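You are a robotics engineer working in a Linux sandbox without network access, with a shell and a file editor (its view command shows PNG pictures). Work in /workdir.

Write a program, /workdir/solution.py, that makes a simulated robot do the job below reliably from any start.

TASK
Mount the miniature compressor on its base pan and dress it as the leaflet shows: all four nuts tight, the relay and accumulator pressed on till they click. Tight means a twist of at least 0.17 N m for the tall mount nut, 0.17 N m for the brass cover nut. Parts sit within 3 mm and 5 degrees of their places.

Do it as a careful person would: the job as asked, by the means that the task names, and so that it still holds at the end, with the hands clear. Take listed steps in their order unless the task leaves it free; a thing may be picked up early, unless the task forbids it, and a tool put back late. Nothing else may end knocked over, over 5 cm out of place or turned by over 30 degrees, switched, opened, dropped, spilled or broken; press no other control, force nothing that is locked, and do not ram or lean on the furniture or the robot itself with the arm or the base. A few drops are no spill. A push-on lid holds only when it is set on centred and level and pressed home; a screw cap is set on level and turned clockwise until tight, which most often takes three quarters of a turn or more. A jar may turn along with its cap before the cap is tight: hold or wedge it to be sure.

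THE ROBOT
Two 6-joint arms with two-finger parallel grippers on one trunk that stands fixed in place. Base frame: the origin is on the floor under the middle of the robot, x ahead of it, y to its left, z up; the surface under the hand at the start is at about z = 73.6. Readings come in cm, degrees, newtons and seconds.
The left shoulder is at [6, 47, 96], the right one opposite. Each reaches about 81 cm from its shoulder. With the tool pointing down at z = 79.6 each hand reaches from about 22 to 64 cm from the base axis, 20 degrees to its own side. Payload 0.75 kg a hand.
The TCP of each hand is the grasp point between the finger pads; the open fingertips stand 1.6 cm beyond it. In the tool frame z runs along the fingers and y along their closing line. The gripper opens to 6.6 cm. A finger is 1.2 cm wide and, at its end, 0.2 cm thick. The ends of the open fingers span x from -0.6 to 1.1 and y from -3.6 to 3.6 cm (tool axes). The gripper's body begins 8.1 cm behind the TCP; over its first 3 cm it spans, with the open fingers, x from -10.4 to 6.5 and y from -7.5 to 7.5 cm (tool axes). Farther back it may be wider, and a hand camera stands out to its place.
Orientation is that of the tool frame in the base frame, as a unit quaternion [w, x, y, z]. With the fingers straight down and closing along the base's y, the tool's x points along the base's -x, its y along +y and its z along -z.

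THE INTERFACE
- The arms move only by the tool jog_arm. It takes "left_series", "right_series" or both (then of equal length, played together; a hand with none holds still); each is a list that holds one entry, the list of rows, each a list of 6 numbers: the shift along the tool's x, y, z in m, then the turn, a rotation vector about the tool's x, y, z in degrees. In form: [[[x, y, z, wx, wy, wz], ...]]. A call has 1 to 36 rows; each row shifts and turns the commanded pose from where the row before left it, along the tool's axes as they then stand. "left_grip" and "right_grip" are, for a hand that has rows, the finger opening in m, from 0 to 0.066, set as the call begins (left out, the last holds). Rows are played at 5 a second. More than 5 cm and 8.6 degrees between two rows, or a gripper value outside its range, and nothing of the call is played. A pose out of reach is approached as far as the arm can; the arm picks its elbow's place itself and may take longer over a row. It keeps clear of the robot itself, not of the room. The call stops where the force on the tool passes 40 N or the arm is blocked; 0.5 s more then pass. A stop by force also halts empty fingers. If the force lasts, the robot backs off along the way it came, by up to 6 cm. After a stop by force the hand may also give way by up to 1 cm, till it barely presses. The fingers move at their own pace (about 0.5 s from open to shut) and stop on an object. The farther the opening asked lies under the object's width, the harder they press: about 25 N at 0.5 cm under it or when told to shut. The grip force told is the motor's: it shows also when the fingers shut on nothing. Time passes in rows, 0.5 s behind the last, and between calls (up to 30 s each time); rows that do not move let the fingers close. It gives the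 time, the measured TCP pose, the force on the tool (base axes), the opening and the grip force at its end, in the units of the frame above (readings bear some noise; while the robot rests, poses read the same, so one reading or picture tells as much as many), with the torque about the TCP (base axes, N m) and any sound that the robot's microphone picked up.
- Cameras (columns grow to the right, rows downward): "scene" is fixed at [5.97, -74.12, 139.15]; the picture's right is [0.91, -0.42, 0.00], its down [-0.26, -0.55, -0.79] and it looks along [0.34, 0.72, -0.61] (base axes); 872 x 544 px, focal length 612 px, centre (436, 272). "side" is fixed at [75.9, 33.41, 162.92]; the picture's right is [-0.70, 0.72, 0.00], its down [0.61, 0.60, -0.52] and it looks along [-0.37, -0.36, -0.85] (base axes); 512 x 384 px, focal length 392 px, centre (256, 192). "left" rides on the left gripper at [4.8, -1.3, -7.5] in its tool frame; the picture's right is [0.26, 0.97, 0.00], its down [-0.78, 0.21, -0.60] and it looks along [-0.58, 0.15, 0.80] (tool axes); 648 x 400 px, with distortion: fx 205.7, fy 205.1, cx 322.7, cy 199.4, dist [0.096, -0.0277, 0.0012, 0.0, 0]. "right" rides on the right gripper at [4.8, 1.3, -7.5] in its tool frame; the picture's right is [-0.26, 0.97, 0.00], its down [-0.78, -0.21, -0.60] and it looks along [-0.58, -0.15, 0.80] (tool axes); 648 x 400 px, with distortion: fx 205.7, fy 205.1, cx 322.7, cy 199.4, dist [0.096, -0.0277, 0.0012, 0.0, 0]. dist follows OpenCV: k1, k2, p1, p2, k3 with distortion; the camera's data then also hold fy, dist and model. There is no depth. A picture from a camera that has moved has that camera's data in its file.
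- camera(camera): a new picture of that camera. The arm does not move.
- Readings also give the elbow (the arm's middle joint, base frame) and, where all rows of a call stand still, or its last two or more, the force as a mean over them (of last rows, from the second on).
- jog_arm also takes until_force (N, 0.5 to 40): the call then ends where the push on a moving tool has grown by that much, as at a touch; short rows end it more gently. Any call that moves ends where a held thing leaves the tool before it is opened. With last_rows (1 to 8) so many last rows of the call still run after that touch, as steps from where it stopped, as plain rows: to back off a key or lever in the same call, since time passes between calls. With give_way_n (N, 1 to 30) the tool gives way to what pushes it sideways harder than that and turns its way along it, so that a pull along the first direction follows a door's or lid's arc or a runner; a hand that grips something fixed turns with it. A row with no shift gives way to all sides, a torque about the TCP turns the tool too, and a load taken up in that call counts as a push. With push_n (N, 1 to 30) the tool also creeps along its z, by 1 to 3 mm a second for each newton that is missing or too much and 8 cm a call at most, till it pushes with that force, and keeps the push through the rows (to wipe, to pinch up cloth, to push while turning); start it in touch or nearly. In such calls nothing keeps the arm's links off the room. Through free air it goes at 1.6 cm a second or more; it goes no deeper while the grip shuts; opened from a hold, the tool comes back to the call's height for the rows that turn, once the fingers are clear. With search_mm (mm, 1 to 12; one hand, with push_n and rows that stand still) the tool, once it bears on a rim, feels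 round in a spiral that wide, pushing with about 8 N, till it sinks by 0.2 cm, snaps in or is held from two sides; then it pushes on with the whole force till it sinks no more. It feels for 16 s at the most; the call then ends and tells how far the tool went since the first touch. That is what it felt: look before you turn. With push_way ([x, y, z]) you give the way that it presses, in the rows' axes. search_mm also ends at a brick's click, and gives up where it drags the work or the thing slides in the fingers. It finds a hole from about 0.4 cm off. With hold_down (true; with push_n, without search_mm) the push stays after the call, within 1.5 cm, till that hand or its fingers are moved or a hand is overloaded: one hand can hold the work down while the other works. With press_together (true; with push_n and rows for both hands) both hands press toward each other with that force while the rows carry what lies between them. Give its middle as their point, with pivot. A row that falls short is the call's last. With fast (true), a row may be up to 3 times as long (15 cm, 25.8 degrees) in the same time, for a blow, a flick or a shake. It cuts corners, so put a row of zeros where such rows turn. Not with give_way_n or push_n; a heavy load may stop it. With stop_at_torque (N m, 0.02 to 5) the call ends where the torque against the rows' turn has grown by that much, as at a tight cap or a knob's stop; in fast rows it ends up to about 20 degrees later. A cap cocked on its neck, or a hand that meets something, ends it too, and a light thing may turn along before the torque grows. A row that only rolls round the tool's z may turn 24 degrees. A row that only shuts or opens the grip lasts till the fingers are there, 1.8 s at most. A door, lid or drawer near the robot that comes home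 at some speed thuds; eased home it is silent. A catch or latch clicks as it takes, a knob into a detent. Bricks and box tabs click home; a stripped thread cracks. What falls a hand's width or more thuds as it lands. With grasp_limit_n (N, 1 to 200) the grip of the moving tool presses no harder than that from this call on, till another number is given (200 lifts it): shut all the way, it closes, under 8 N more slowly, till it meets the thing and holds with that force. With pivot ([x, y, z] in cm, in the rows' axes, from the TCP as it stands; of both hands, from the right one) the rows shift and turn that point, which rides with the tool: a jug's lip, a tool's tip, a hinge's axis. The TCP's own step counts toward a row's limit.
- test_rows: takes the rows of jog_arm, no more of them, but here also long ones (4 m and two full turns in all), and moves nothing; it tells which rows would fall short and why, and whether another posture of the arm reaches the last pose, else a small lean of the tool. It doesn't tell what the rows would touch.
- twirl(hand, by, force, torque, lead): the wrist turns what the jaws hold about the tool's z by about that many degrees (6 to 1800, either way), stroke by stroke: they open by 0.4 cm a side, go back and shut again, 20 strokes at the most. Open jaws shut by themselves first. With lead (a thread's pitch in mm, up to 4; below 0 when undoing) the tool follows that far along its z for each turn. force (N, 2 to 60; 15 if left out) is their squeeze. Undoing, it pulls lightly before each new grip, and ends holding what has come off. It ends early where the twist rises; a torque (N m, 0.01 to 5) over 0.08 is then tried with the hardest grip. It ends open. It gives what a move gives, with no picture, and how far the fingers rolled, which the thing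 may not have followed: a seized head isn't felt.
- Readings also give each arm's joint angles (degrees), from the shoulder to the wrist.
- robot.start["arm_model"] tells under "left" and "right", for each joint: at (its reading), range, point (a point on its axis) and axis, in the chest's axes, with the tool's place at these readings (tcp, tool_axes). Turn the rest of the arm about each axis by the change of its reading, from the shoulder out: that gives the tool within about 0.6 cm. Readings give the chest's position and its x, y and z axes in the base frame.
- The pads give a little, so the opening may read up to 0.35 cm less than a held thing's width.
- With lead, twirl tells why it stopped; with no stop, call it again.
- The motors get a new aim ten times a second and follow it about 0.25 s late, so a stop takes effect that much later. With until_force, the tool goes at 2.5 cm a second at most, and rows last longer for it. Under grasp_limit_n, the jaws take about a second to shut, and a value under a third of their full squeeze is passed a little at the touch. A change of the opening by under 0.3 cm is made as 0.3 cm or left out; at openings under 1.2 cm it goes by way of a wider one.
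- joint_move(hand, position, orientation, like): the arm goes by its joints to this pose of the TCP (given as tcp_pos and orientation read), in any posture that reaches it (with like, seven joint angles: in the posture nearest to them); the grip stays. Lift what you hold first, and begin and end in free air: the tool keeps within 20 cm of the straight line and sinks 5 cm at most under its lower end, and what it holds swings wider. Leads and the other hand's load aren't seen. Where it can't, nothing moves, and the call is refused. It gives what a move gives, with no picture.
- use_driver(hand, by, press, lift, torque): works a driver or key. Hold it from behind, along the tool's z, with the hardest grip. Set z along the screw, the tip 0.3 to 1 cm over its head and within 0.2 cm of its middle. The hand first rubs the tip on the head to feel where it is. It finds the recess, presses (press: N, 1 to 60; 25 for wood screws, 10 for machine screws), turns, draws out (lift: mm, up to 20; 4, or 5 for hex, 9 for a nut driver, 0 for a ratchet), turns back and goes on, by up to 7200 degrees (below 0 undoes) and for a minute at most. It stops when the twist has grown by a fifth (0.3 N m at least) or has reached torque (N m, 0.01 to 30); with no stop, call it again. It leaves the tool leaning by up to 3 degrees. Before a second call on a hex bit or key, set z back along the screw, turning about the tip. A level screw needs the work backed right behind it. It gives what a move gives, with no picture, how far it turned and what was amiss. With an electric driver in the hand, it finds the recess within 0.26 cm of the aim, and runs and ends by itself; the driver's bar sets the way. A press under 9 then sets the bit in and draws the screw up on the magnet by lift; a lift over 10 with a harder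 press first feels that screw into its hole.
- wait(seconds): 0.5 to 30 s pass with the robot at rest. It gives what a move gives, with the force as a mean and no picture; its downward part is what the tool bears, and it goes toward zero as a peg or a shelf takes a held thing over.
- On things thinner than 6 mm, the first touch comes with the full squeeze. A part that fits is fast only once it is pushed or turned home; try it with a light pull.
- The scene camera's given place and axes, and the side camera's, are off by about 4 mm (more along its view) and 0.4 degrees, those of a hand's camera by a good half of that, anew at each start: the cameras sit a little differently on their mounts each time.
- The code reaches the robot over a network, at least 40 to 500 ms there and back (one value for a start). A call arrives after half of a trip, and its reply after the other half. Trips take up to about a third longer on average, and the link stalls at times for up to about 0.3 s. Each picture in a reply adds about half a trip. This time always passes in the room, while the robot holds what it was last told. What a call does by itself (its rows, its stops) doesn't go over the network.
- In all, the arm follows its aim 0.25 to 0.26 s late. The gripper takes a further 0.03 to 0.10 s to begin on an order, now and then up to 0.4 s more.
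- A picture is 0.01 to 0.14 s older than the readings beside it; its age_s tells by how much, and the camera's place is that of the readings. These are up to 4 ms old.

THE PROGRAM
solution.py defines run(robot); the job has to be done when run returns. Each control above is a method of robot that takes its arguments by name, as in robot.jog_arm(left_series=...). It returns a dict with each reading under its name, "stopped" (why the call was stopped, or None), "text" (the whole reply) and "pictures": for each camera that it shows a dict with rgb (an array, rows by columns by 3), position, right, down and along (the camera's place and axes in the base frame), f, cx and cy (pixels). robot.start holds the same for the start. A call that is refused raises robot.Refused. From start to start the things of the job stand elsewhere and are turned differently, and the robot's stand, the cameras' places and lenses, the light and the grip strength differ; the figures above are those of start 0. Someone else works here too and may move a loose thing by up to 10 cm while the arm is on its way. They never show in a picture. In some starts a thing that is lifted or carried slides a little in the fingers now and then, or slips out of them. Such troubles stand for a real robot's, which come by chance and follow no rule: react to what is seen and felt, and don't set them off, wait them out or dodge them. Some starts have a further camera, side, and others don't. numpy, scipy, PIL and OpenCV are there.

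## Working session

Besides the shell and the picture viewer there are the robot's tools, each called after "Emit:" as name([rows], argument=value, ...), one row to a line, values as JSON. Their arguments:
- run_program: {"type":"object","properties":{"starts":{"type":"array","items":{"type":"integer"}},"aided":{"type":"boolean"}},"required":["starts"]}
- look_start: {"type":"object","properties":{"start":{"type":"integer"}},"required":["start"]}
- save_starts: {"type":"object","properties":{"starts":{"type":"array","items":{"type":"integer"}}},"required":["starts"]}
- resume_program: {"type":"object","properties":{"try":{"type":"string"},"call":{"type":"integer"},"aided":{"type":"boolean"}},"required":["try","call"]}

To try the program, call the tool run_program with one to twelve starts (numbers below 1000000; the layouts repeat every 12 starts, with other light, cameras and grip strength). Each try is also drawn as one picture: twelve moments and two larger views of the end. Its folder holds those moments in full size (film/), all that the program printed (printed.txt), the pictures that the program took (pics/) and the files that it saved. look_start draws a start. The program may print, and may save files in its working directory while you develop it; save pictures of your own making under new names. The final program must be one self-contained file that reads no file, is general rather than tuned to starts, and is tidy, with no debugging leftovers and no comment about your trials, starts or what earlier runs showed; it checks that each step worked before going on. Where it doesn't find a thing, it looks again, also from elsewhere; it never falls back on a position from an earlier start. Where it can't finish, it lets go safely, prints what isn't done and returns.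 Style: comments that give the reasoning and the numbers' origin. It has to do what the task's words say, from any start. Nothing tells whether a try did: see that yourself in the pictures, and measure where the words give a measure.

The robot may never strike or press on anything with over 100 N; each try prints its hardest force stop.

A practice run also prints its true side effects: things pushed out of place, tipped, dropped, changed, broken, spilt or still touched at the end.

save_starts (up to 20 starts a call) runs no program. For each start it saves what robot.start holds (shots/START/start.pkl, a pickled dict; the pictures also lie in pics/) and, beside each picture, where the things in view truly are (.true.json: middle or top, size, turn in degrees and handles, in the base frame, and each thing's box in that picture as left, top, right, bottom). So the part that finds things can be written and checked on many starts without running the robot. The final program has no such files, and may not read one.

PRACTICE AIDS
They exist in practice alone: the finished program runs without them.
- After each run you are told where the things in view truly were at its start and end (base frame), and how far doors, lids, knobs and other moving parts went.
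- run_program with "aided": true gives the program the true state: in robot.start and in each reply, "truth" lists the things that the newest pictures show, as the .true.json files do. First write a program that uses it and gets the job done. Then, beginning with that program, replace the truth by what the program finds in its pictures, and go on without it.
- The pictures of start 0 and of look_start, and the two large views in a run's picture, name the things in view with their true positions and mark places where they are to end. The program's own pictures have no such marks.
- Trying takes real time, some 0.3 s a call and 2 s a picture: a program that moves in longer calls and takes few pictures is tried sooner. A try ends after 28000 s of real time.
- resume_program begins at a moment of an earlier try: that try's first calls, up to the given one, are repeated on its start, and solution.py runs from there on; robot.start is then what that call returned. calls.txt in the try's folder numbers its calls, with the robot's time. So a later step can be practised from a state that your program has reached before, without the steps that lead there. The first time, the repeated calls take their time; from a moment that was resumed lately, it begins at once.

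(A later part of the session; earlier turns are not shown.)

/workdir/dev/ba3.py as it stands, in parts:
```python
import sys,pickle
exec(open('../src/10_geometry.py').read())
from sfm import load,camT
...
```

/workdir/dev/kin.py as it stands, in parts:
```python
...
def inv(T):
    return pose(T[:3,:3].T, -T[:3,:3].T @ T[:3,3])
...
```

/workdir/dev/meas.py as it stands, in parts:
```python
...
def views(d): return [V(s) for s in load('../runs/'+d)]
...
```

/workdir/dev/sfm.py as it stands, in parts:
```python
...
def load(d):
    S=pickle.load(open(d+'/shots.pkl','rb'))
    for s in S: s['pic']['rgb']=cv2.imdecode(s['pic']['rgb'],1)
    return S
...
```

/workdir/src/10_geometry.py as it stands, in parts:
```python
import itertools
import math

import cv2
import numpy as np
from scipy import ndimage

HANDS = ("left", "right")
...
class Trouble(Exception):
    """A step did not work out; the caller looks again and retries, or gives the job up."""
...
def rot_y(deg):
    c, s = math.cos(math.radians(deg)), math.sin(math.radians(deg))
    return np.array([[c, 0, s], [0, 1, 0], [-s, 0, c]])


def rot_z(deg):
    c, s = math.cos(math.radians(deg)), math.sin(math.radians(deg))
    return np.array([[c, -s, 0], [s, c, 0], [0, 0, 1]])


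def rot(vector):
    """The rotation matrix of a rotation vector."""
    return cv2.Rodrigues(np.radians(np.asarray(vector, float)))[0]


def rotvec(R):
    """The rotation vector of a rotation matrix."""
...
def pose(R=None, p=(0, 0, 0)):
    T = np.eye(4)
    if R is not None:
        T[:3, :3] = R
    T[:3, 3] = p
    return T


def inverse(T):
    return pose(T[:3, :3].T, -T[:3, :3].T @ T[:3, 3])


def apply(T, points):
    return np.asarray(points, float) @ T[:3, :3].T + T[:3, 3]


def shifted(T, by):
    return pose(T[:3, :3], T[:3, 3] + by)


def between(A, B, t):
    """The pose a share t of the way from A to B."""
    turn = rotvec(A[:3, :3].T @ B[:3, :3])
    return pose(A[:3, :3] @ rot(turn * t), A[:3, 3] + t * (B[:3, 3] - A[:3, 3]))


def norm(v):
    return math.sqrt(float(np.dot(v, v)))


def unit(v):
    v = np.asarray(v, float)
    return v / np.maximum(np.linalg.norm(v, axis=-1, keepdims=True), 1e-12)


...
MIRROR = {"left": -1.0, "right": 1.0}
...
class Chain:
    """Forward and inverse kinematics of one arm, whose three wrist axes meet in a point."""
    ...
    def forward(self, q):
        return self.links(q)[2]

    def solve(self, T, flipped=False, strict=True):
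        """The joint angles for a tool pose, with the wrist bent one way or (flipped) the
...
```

View /workdir/v/a.png

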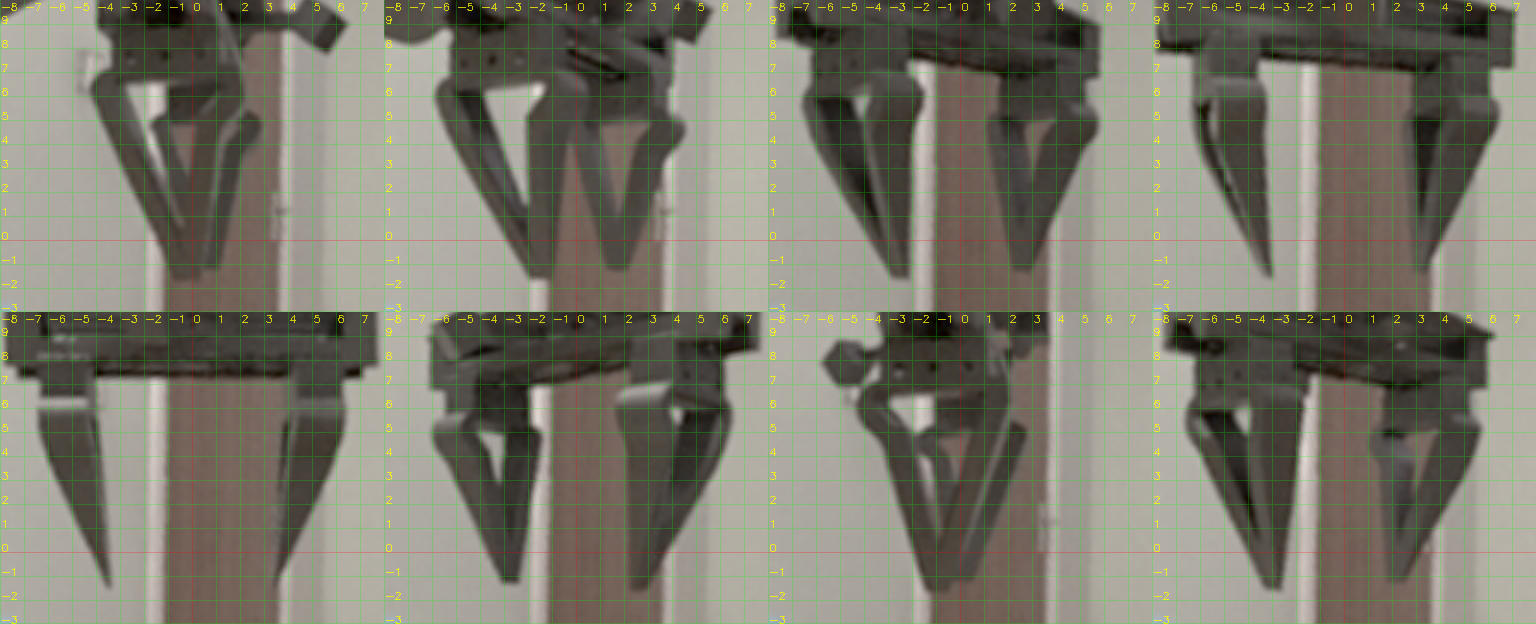

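```bash
cd /workdir && python3 - <<'E'
s=open('src/10_geometry.py').read()
s=s.replace('''import itertools
import math
''','''import functools
import itertools
import math
''').replace('from scipy import ndimage\n','from scipy import ndimage, spatial\n')
open('src/10_geometry.py','w').write(s)
E
cat > src/20_gripper.py <<'E'
# ---------------------------------------------------------------------------------------------
# Convex bodies, and the gripper as a set of them.
# ---------------------------------------------------------------------------------------------

class Solid:
    """A convex body: its corners, and its faces as rows (outward normal, offset)."""

    def __init__(self, corners, faces=None):
        self.corners = np.asarray(corners, float)
        if faces is None:
            faces = np.unique(spatial.ConvexHull(self.corners).equations.round(4), axis=0)
        self.faces = faces

    def at(self, T):
        return Solid(apply(T, self.corners), self.faces @ inverse(T))


def slab(xs, ys, zs):
    return list(itertools.product(xs, ys, zs))


def ring(radius, z, count=12, centre=(0, 0)):
    a = np.arange(count) * (2 * math.pi / count)
    return np.column_stack([centre[0] + radius * np.cos(a), centre[1] + radius * np.sin(a), np.full(count, z)])


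def stacked(solids):
    """The faces of several solids in one array, and the row at which each solid begins."""
    return np.vstack([s.faces for s in solids]), np.cumsum([0] + [len(s.faces) for s in solids[:-1]])


FULLY_OPEN = 6.6
FINGERTIP = 1.6


@functools.lru_cache(maxsize=None)
def gripper_solids(opening_mm):
    """The gripper in the tool frame, fingers first. The sizes are the robot's data, filled in
    from pictures of one hand taken by the other."""
    solids = []
    for side in (-1, 1):
        def across(*ys):
            return [side * (opening_mm / 20 + y) for y in ys]
        solids.append(Solid(slab((-0.2, 0.85), across(0, 0.2), [FINGERTIP])
                            + slab((-2.75, 2.85), across(0.5, 3.05), (-4.8, -7.3))))
    solids.append(Solid(slab((-4.0, 3.3), (-7.5, 7.5), (-7.3, -11))))      # slide
    solids.append(Solid(slab((3.3, 6.5), (-2.3, 2.3), (-7.1, -10))))       # hand camera
    solids.append(Solid(slab((-12.0, -4.0), (-2.4, 2.4), (-9.6, -15))))    # bracket opposite it
    solids.append(Solid(np.vstack([ring(4.2, -10, 8), ring(4.2, -23, 8)])))  # wrist
    return solids


def gripper(opening):
    return gripper_solids(round(10 * opening))


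E
cat > src/30_arm.py <<'E'
# ---------------------------------------------------------------------------------------------
# One arm: its readings, their calibration, and moves that allow for its soft joints.
# ---------------------------------------------------------------------------------------------

# The unknown errors of an arm, with the spread to be expected of each: joint zeros, sag of four
# joints under gravity, the base's shift and lean, the hand camera's turn and shift on its mount.
ERROR_SPREAD = np.array([3.0] * 6 + [0.3] * 4 + [0.3] * 3 + [0.2] * 2 + [0.25] * 3 + [0.3] * 3)
# Friction leaves a joint this many degrees short of its command, against the way it last moved.
FRICTION_LAG = np.array([0.1, 0.7, 0.35, 0.2, 0.1, 0.15])
# A row may be 5 cm and 8.6 degrees long.
ROW_SHIFT, ROW_TURN = 4.5, 8.2


class Arm:
    def __init__(self, robot, hand):
        self.robot, self.hand = robot, hand
        self.chain = Chain(hand, [6, -47 * MIRROR[hand], 96])
        self.mounts = []
        self.set_errors(np.zeros(len(ERROR_SPREAD)))
        self.note(robot.start)
        self.command = self.q.copy()
        self.goal = self.q.copy()
        self.sag = np.zeros(6)
        self.way = np.zeros(6)

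    # Readings

    def note(self, reply):
        w, *xyz = reply[self.hand + "_orientation"]
        R = spatial.transform.Rotation.from_quat([*xyz, w]).as_matrix()
        self.flipped = reply[self.hand + "_joint angles"][5] < 0
        self.q = self.chain.solve(pose(R, reply[self.hand + "_tcp_pos"]), self.flipped, strict=False)
        self.opening = reply[self.hand + "_gripper_width"]
        self.force = np.array(reply[self.hand + "_force"], float)
        self.moment = np.array(reply[self.hand + "_moment"], float)
        return reply

    def set_errors(self, errors):
        self.errors = errors
        shoulder = self.chain.shoulder
        self.base = pose(rot([*errors[13:15], 0]), shoulder + errors[10:13]) @ pose(None, -shoulder)
        self.mount_error = pose(rot(errors[15:18]), errors[18:21])

    def joint_errors(self, q):
        """What the joints truly stand beyond their readings q."""
        upper, fore, twist, pitch = np.radians([q[1] + 11, q[1] + q[2], q[3], q[4]])
        loads = [0.6 * (math.sin(upper) + math.sin(fore)), math.sin(fore),
                 -math.sin(pitch) * math.sin(fore) * math.sin(twist),
                 math.cos(pitch) * math.sin(fore) * math.cos(twist) + math.sin(pitch) * math.cos(fore)]
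        errors = self.errors[:6].copy()
        errors[1:5] += self.errors[6:10] * loads
        return errors

    def tool_at(self, q):
        return self.base @ self.chain.forward(q + self.joint_errors(q))

    def camera_at(self, q):
        return self.tool_at(q) @ self.mount @ self.mount_error

    @property
    def tool(self):
        return self.tool_at(self.q)

    def joints_for(self, T, strict=True):
        """The readings at which the tool truly stands at T; None where it cannot."""
        q = self.chain.solve(inverse(self.base) @ T, strict=strict)
        return None if q is None else q - self.joint_errors(q)

    def look(self):
        """A picture from this hand's camera."""
        picture = self.robot.camera(camera=self.hand)["pictures"][self.hand]
        u, _, vt = np.linalg.svd(np.column_stack([picture["right"], picture["down"], picture["along"]]))
        told = pose(u @ vt, picture["position"])
        if len(self.mounts) < 12:
            # Readings are rounded, so the camera's nominal mount is a mean over the first pictures.
            self.mounts.append(inverse(self.chain.forward(self.q)) @ told)
            self.mount = np.mean(self.mounts, axis=0)
        return View(self, picture, told)

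    # Moves

    def play(self, commands, opening=None, **options):
        """Send joint commands as rows. It ends early where the robot stops a call."""
        if opening is not None:
            options[self.hand + "_grip"] = min(0.066, max(0.0, opening / 100))
        rows, T = [], self.chain.forward(self.command)
        for q in commands:
            start, end = T, self.chain.forward(q)
            count = row_count(start, end)
            for i in range(1, count + 1):
                step = inverse(T) @ between(start, end, i / count)
                rows.append([*(step[:3, 3] / 100).tolist(), *rotvec(step).tolist()])
                T = T @ step
        self.command = np.array(commands[-1])
        for first in range(0, len(rows), 36):
            reply = self.note(self.robot.jog_arm(**{self.hand + "_series": [rows[first:first + 36]]}, **options))
            if reply["stopped"]:
                self.lose_command()
                break
        return reply

    def lose_command(self):
        """After the robot has steered by itself, its command is taken to be where it stands."""
        self.command, self.goal = self.q.copy(), self.q.copy()

    def restate(self, q):
        """Rows are relative, so they carry any error in the command on; a joint move sets it anew."""
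        T = self.chain.forward(q)
        x, y, z, w = spatial.transform.Rotation.from_matrix(T[:3, :3]).as_quat().tolist()
        self.note(self.robot.joint_move(hand=self.hand, position=T[:3, 3].tolist(), orientation=[w, x, y, z],
                                        like=np.insert(q, 2, 0.0).tolist()))
        self.command, self.goal = np.array(q, float), np.array(q, float)


def row_count(A, B, shift=ROW_SHIFT, turn=ROW_TURN):
    D = inverse(A) @ B
    return max(1, math.ceil(norm(D[:3, 3]) / shift), math.ceil(norm(rotvec(D)) / turn))


E
cat > src/40_views.py <<'E'
# ---------------------------------------------------------------------------------------------
# Pictures from the hand cameras, and the arms' calibration from them.
# ---------------------------------------------------------------------------------------------

class View:
    def __init__(self, arm, picture, told):
        self.arm, self.told, self.opening = arm, told, arm.opening
        self.rgb = np.ascontiguousarray(picture["rgb"], np.uint8)
        self.focal = np.array([picture["f"], picture.get("fy", picture["f"])], float)
        # The given centre counts from the picture's corner, array indices from a pixel's middle.
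        self.centre = np.array([picture["cx"], picture["cy"]], float) - 0.5
        self.dist = np.array(picture.get("dist", np.zeros(5)), float)
        self.features = None
        self.locate()

    def locate(self):
        """Place the camera by the arm's present calibration."""
        self.q = self.arm.chain.solve(self.told @ inverse(self.arm.mount), strict=False)
        self.tool = self.arm.tool_at(self.q)
        self.camera = self.arm.camera_at(self.q)
        self.eye = self.camera[:3, 3]

    def project(self, points):
        """Pixels of points; those behind the camera or far outside its field get -1000."""
        c = (np.asarray(points, float) - self.eye) @ self.camera[:3, :3]
        depth = np.maximum(c[..., 2], 1e-3)
        x, y = c[..., 0] / depth, c[..., 1] / depth
        r2 = x * x + y * y
        k1, k2, p1, p2, k3 = self.dist
        radial = 1 + r2 * (k1 + r2 * (k2 + r2 * k3))
        uv = np.stack([x * radial + 2 * p1 * x * y + p2 * (r2 + 2 * x * x),
                       y * radial + 2 * p2 * x * y + p1 * (r2 + 2 * y * y)], axis=-1) * self.focal + self.centre
        return np.where((r2 < 3.2)[..., None], uv, -1000.0)

    def slopes(self, pixels):
        """Pixels as x / z and y / z in the camera's frame."""
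        K = np.array([[self.focal[0], 0, self.centre[0]], [0, self.focal[1], self.centre[1]], [0, 0, 1]])
        return cv2.undistortPointsIter(np.asarray(pixels, float).reshape(-1, 1, 2), K, self.dist,
                                       None, None, (3, 30, 1e-8)).reshape(-1, 2)

    def free_mask(self, margin=4):
        """The pixels that the hand's own fingers leave free."""
        mask = np.ones(self.rgb.shape[:2], np.uint8)
        share = np.linspace(0, 1, 25)[:, None, None, None]
        for finger in gripper(self.opening)[:2]:
            corners = apply(self.tool, finger.corners)
            uv = self.project((share * corners[:, None] + (1 - share) * corners).reshape(-1, 3))
            cv2.fillConvexPoly(mask, cv2.convexHull(uv[uv[:, 0] > -999].round().astype(np.int32)), 0)
        return cv2.erode(mask, np.ones((2 * margin + 1,) * 2, np.uint8), borderValue=0)


def find_features(view):
    """Small SIFT features outside the fingers: their slopes and RootSIFT descriptors."""
    sift = cv2.SIFT_create(900, contrastThreshold=0.012, enable_precise_upscale=True)
    keys, descriptors = sift.detectAndCompute(cv2.cvtColor(view.rgb, cv2.COLOR_RGB2GRAY), view.free_mask(10))
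    small = [i for i, key in enumerate(keys) if key.size < 10]
    if len(small) < 3:
        return np.zeros((3, 2)), np.zeros((3, 128), np.float32)
    descriptors = descriptors[small]
    return view.slopes([keys[i].pt for i in small]), np.sqrt(descriptors / descriptors.sum(1, keepdims=True))


def match_features(a, b):
    """Index pairs of features that are each other's clear best match and fit one camera motion."""
    likeness = a[1] @ b[1].T
    best = likeness.argmax(1)
    gaps = np.sqrt(np.maximum(2 + 2 * np.partition(-likeness, 1, axis=1)[:, :2], 0))
    i = np.flatnonzero((gaps[:, 0] < 0.78 * gaps[:, 1]) & (likeness.argmax(0)[best] == np.arange(len(best))))
    if len(i) < 16:
        return []
    _, fits = cv2.findEssentialMat(a[0][i], b[0][best[i]], np.eye(3), cv2.USAC_FAST, 0.99, 0.005)
    if fits is None or fits.sum() < 14:
        return []
    return [(k, best[k]) for k in i[fits.ravel() > 0]]


def feature_tracks(views):
    """Lists of (view, feature) numbers, each of one spot in the room seen at least three times."""
    leader = {}

    def root(node):
        while leader.setdefault(node, node) != node:
            leader[node] = node = leader[leader[node]]
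        return node

    for view in views:
        view.features = view.features or find_features(view)
    for i, j in itertools.combinations(range(len(views)), 2):
        for a, b in match_features(views[i].features, views[j].features):
            leader[root((i, a))] = root((j, b))
    tracks = {}
    for node in list(leader):
        tracks.setdefault(root(node), []).append(node)
    return [t for t in tracks.values() if len(t) >= 3 and len({i for i, _ in t}) == len(t)]


def camera_derivatives(arms, views):
    """How each camera shifts and turns (radians, own axes) with each error of the arms."""
    size, step = len(ERROR_SPREAD), 1e-3
    derivatives = np.zeros((len(views), 6, size * len(arms)))
    for n, arm in enumerate(arms):
        errors = arm.errors
        for k in range(size):
            arm.set_errors(errors + step * np.eye(size)[k])
            for i, view in enumerate(views):
                if view.arm is arm:
                    T = arm.camera_at(view.q)
                    derivatives[i, :3, n * size + k] = (T[:3, 3] - view.eye) / step
                    derivatives[i, 3:, n * size + k] = np.radians(rotvec(inverse(view.camera) @ T)) / step
        arm.set_errors(errors)
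    return derivatives


def calibrate(arms, views):
    """Bundle adjustment: find the arms' errors with which all views agree on where the spots of
    the room are. Returns the well-fixed spots and how many sightings each arm has of them."""
    tracks = feature_tracks(views)
    if len(tracks) < 30:
        raise Trouble("too little detail in the pictures to calibrate the arms")
    spot = np.array([n for n, track in enumerate(tracks) for _ in track])
    seen_in = np.array([i for track in tracks for i, _ in track])
    slopes = np.array([views[i].features[0][k] for track in tracks for i, k in track])
    firsts = np.flatnonzero(np.diff(spot, prepend=-1))
    prior = 1 / np.tile(ERROR_SPREAD, len(arms)) ** 2
    focal, noise = views[0].focal[0], 0.4

    def per_spot(values):
        return np.add.reduceat(values, firsts)

    spots = None
    for round_number in range(16):
        for view in views:
            view.locate()
        cameras = np.array([view.camera for view in views])[seen_in]
        R, eyes = cameras[:, :3, :3], cameras[:, :3, 3]
        rays = unit(np.einsum("nij,nj->ni", R, np.column_stack([slopes, np.ones(len(slopes))])))
        if round_number in (0, 3, 6):
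            # Intersect the rays; a faint pull to 50 cm keeps nearly parallel ones in front.
            across = np.eye(3) - rays[:, :, None] * rays[:, None, :]
            pull = 1e-3 * 0.3 ** round_number
            spots = np.linalg.solve(per_spot(across + pull * np.eye(3)),
                                    per_spot(across @ eyes[..., None] + pull * (eyes + 50 * rays)[..., None]))[..., 0]
            derivatives = camera_derivatives(arms, views)[seen_in]
        c = np.einsum("ni,nij->nj", spots[spot] - eyes, R)
        depth = np.maximum(c[:, 2:], 3)
        misses = (c[:, :2] / depth - slopes) * focal
        miss = np.linalg.norm(misses, axis=1)
        weight = (c[:, 2] > 3) / noise / np.sqrt(1 + (miss / max(noise, 20 * 0.6 ** round_number)) ** 2)
        J = np.zeros((len(c), 2, 3))
        J[:, 0, 0] = J[:, 1, 1] = 1
        J[:, :, 2] = -c[:, :2] / depth
        J *= (weight * focal / depth[:, 0])[:, None, None]
        by_spot = J @ R.transpose(0, 2, 1)
        by_error = np.concatenate([-by_spot, np.cross(J, c[:, None, :])], axis=2) @ derivatives
        misses = (misses * weight[:, None])[..., None]
        # The spots are eliminated (Schur complement), which leaves a small system in the errors.
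        spread = np.linalg.inv(per_spot(by_spot.transpose(0, 2, 1) @ by_spot) + 1e-3 * np.eye(3))
        coupling = per_spot(by_error.transpose(0, 2, 1) @ by_spot)
        spot_slope = per_spot(by_spot.transpose(0, 2, 1) @ misses)
        reduced = coupling @ spread
        A = by_error.reshape(-1, len(prior))
        errors = np.concatenate([arm.errors for arm in arms])
        change = -np.linalg.solve(A.T @ A + np.diag(prior) - np.tensordot(reduced, coupling, ([0, 2], [0, 2])),
                                  A.T @ misses.ravel() + prior * errors - (reduced @ spot_slope).sum(0)[:, 0])
        spots -= (spread @ (spot_slope + (change @ coupling)[..., None]))[..., 0]
        for arm, own in zip(arms, np.split(errors + change, len(arms))):
            arm.set_errors(own)
    for view in views:
        view.locate()
    fixed = (np.maximum.reduceat(miss, firsts) < 1.2) & (np.trace(spread, axis1=1, axis2=2) < 0.25)
    hands = np.array([view.arm.hand for view in views])[seen_in]
    return spots[fixed], [int((fixed[spot] & (hands == arm.hand)).sum()) for arm in arms]


E
sed -i 's/            leader\[node\] = node = leader\[leader\[node\]\]/            node = leader[node]/' src/40_views.py
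cd dev && cat > poses.py <<'E'
import glob
for f in sorted(glob.glob('../src/[1-4]*.py')): exec(open(f).read())
np.set_printoptions(suppress=True,precision=1,linewidth=200)
ch=Chain('right',[6,-47,96])
# x, y, z, yaw, lean toward far, lean toward the middle
SURVEY = [(30, -36, 103, 10, 5, 0), (40, -34, 97, -50, 25, 20), (38, -20, 103, -80, 0, -15), (40, -8, 98, -30, 10, 25), (34, -4, 103, 5, -10, -10),
 (38, -14, 97, 40, 20, -25), (41, -24, 100, 85, -15, 10), (40, -12, 103, 130, 25, 5), (40, -22, 97, 175, 40, -20), (34, -26, 102, 185, 35, 25)]
for x,y,z,yaw,a,b in SURVEY:
    T=pose(rot([b,-a,0])@rot_z(yaw)@rot_y(180),[x,y,z]); P=apply(T,np.vstack([s.corners for s in gripper(6.6)]))
    print(ch.solve(T),P.min(0),P.max(0))
print(ch.forward([0,-10,85,0,100,0]))
E
python3 poses.py
```

```text
[ 26.3 -20.6 116.9  -2.3  79.2  16.6] [ 22.4 -44.  101.3] [ 41.4 -27.9 126.3]
[ 13.9 -12.5 127.5  21.4  37.4  50.1] [ 26.7 -49.5  93.8] [ 45.3 -29.8 118.7]
[ 45.2  19.   71.3 -10.7 100.3 124.2] [ 30.  -29.3 101.1] [ 46.1 -10.1 126.3]
[45.  16.4 87.6 13.2 51.7 69. ] [ 31.6 -22.   95. ] [ 50.   -3.7 120.4]
None [ 28.6 -10.3 100.9] [ 48.6   5.6 126.3]
[ 58.4  27.3  74.2 -29.9  90.4  21.4] [ 26.5 -17.9  93.8] [ 45.4   1.4 118.7]
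[ 26.   17.9  79.2  15.5  92.1 -59.7] [ 35.3 -32.3  97.4] [ 51.5 -13.7 123.1]
[ 52.5  12.2  83.6 -18.1  65.6 -72.7] [ 24.9 -20.2 100.2] [ 44.   -2.  125.5]
[ 55.6   9.9 106.4 -49.6  66.3 -97.3] [ 21.1 -27.   94.8] [ 42.3 -10.8 116.1]
[  37.7  -24.8  132.5   -3.    29.3 -145.2] [ 15.5 -39.   99.5] [ 36.3 -21.8 121.6]
[[ -1.    0.    0.1  37.4]
 [  0.    1.    0.  -47. ]
 [ -0.1   0.   -1.  114.4]
 [  0.    0.    0.    1. ]]
```

```bash
cd /workdir && cat > dev/devlib.py <<'E'
import pickle, time, os, sys
np.set_printoptions(suppress=True, precision=2, linewidth=200)
def dump_views(views, name='views.pkl', **extra):
    out = []
    for v in views:
        out.append(dict(hand=v.arm.hand, told=v.told, opening=v.opening, png=cv2.imencode('.png', v.rgb)[1], focal=v.focal, centre=v.centre, dist=v.dist, mount=v.arm.mount, errors=v.arm.errors))
    pickle.dump(dict(views=out, **extra), open(name, 'wb'))
def load_views(name):
    D = pickle.load(open(name, 'rb')); arms = {}; views = []
    for d in D['views']:
        h = d['hand']
        if h not in arms:
            a = arms[h] = Arm.__new__(Arm); a.hand = h; a.chain = Chain(h, [6, -47 * MIRROR[h], 96]); a.mount = d['mount']; a.set_errors(d['errors'])
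        arms[h].opening = d['opening']
        views.append(View(arms[h], dict(rgb=cv2.imdecode(d['png'], 1), f=d['focal'][0], fy=d['focal'][1], cx=d['centre'][0] + .5, cy=d['centre'][1] + .5, dist=d['dist']), d['told']))
    return [arms[h] for h in HANDS if h in arms], views, D
E
cat > dev/e8.py <<'E'
SURVEY=[[25,-10,105,0,80,20],[15,-5,115,22,48,65],[45,19,71,-15,100,124],[45,16,88,20,52,75],[55,28,52,-8,108,45],[58,27,74,-32,88,15],[26,18,79,18,95,-55],[52,14,80,-15,62,-75],[55,10,104,-45,66,-105],[35,-15,122,5,40,-145]]
PARK=np.array([-10,-15,100,0,95,0.])
def run(robot):
    t0=time.time()
    arms=[Arm(robot,h) for h in HANDS]; views=[]; log=[]
    for a in arms: a.restate(PARK)
    for a in arms:
        for q in SURVEY:
            a.restate(np.array(q,float)); a.play([a.command]); views.append(a.look())
        for reach,tilt,yaw in ((44,0,0),(55,0,40),(66,40,0),(50,45,100)):
            s=MIRROR[a.hand]
            T=pose(rot_z(s*(62+yaw))@rot_y(180-tilt),a.chain.shoulder+rot_z(s*62)@[reach,0,2])
            q=a.chain.solve(T)
            if q is None: continue
            a.restate(q); log.append((a.hand,0,a.command,a.q))
            for dz in (-3,-2,-1,-0.4,1,1,2.5,-1,-1,-2):
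                Ts=[shifted(T,UP*dz*(i+1)/3) for i in range(3)]; T=Ts[-1]
                a.play([a.chain.solve(t,strict=False) for t in Ts]); log.append((a.hand,dz,a.command,a.q))
        a.restate(PARK)
    t=time.process_time(); spots,n=calibrate(arms,views); print(len(spots),n,round(time.process_time()-t,1),round(t0%10000),round(time.time()-t0))
    for a in arms: print(a.errors[:6])
    dump_views(views,spots=spots,log=log)
E
cat src/[1-4]*.py dev/devlib.py dev/e8.py > solution.py
```

```text
(no output)
```

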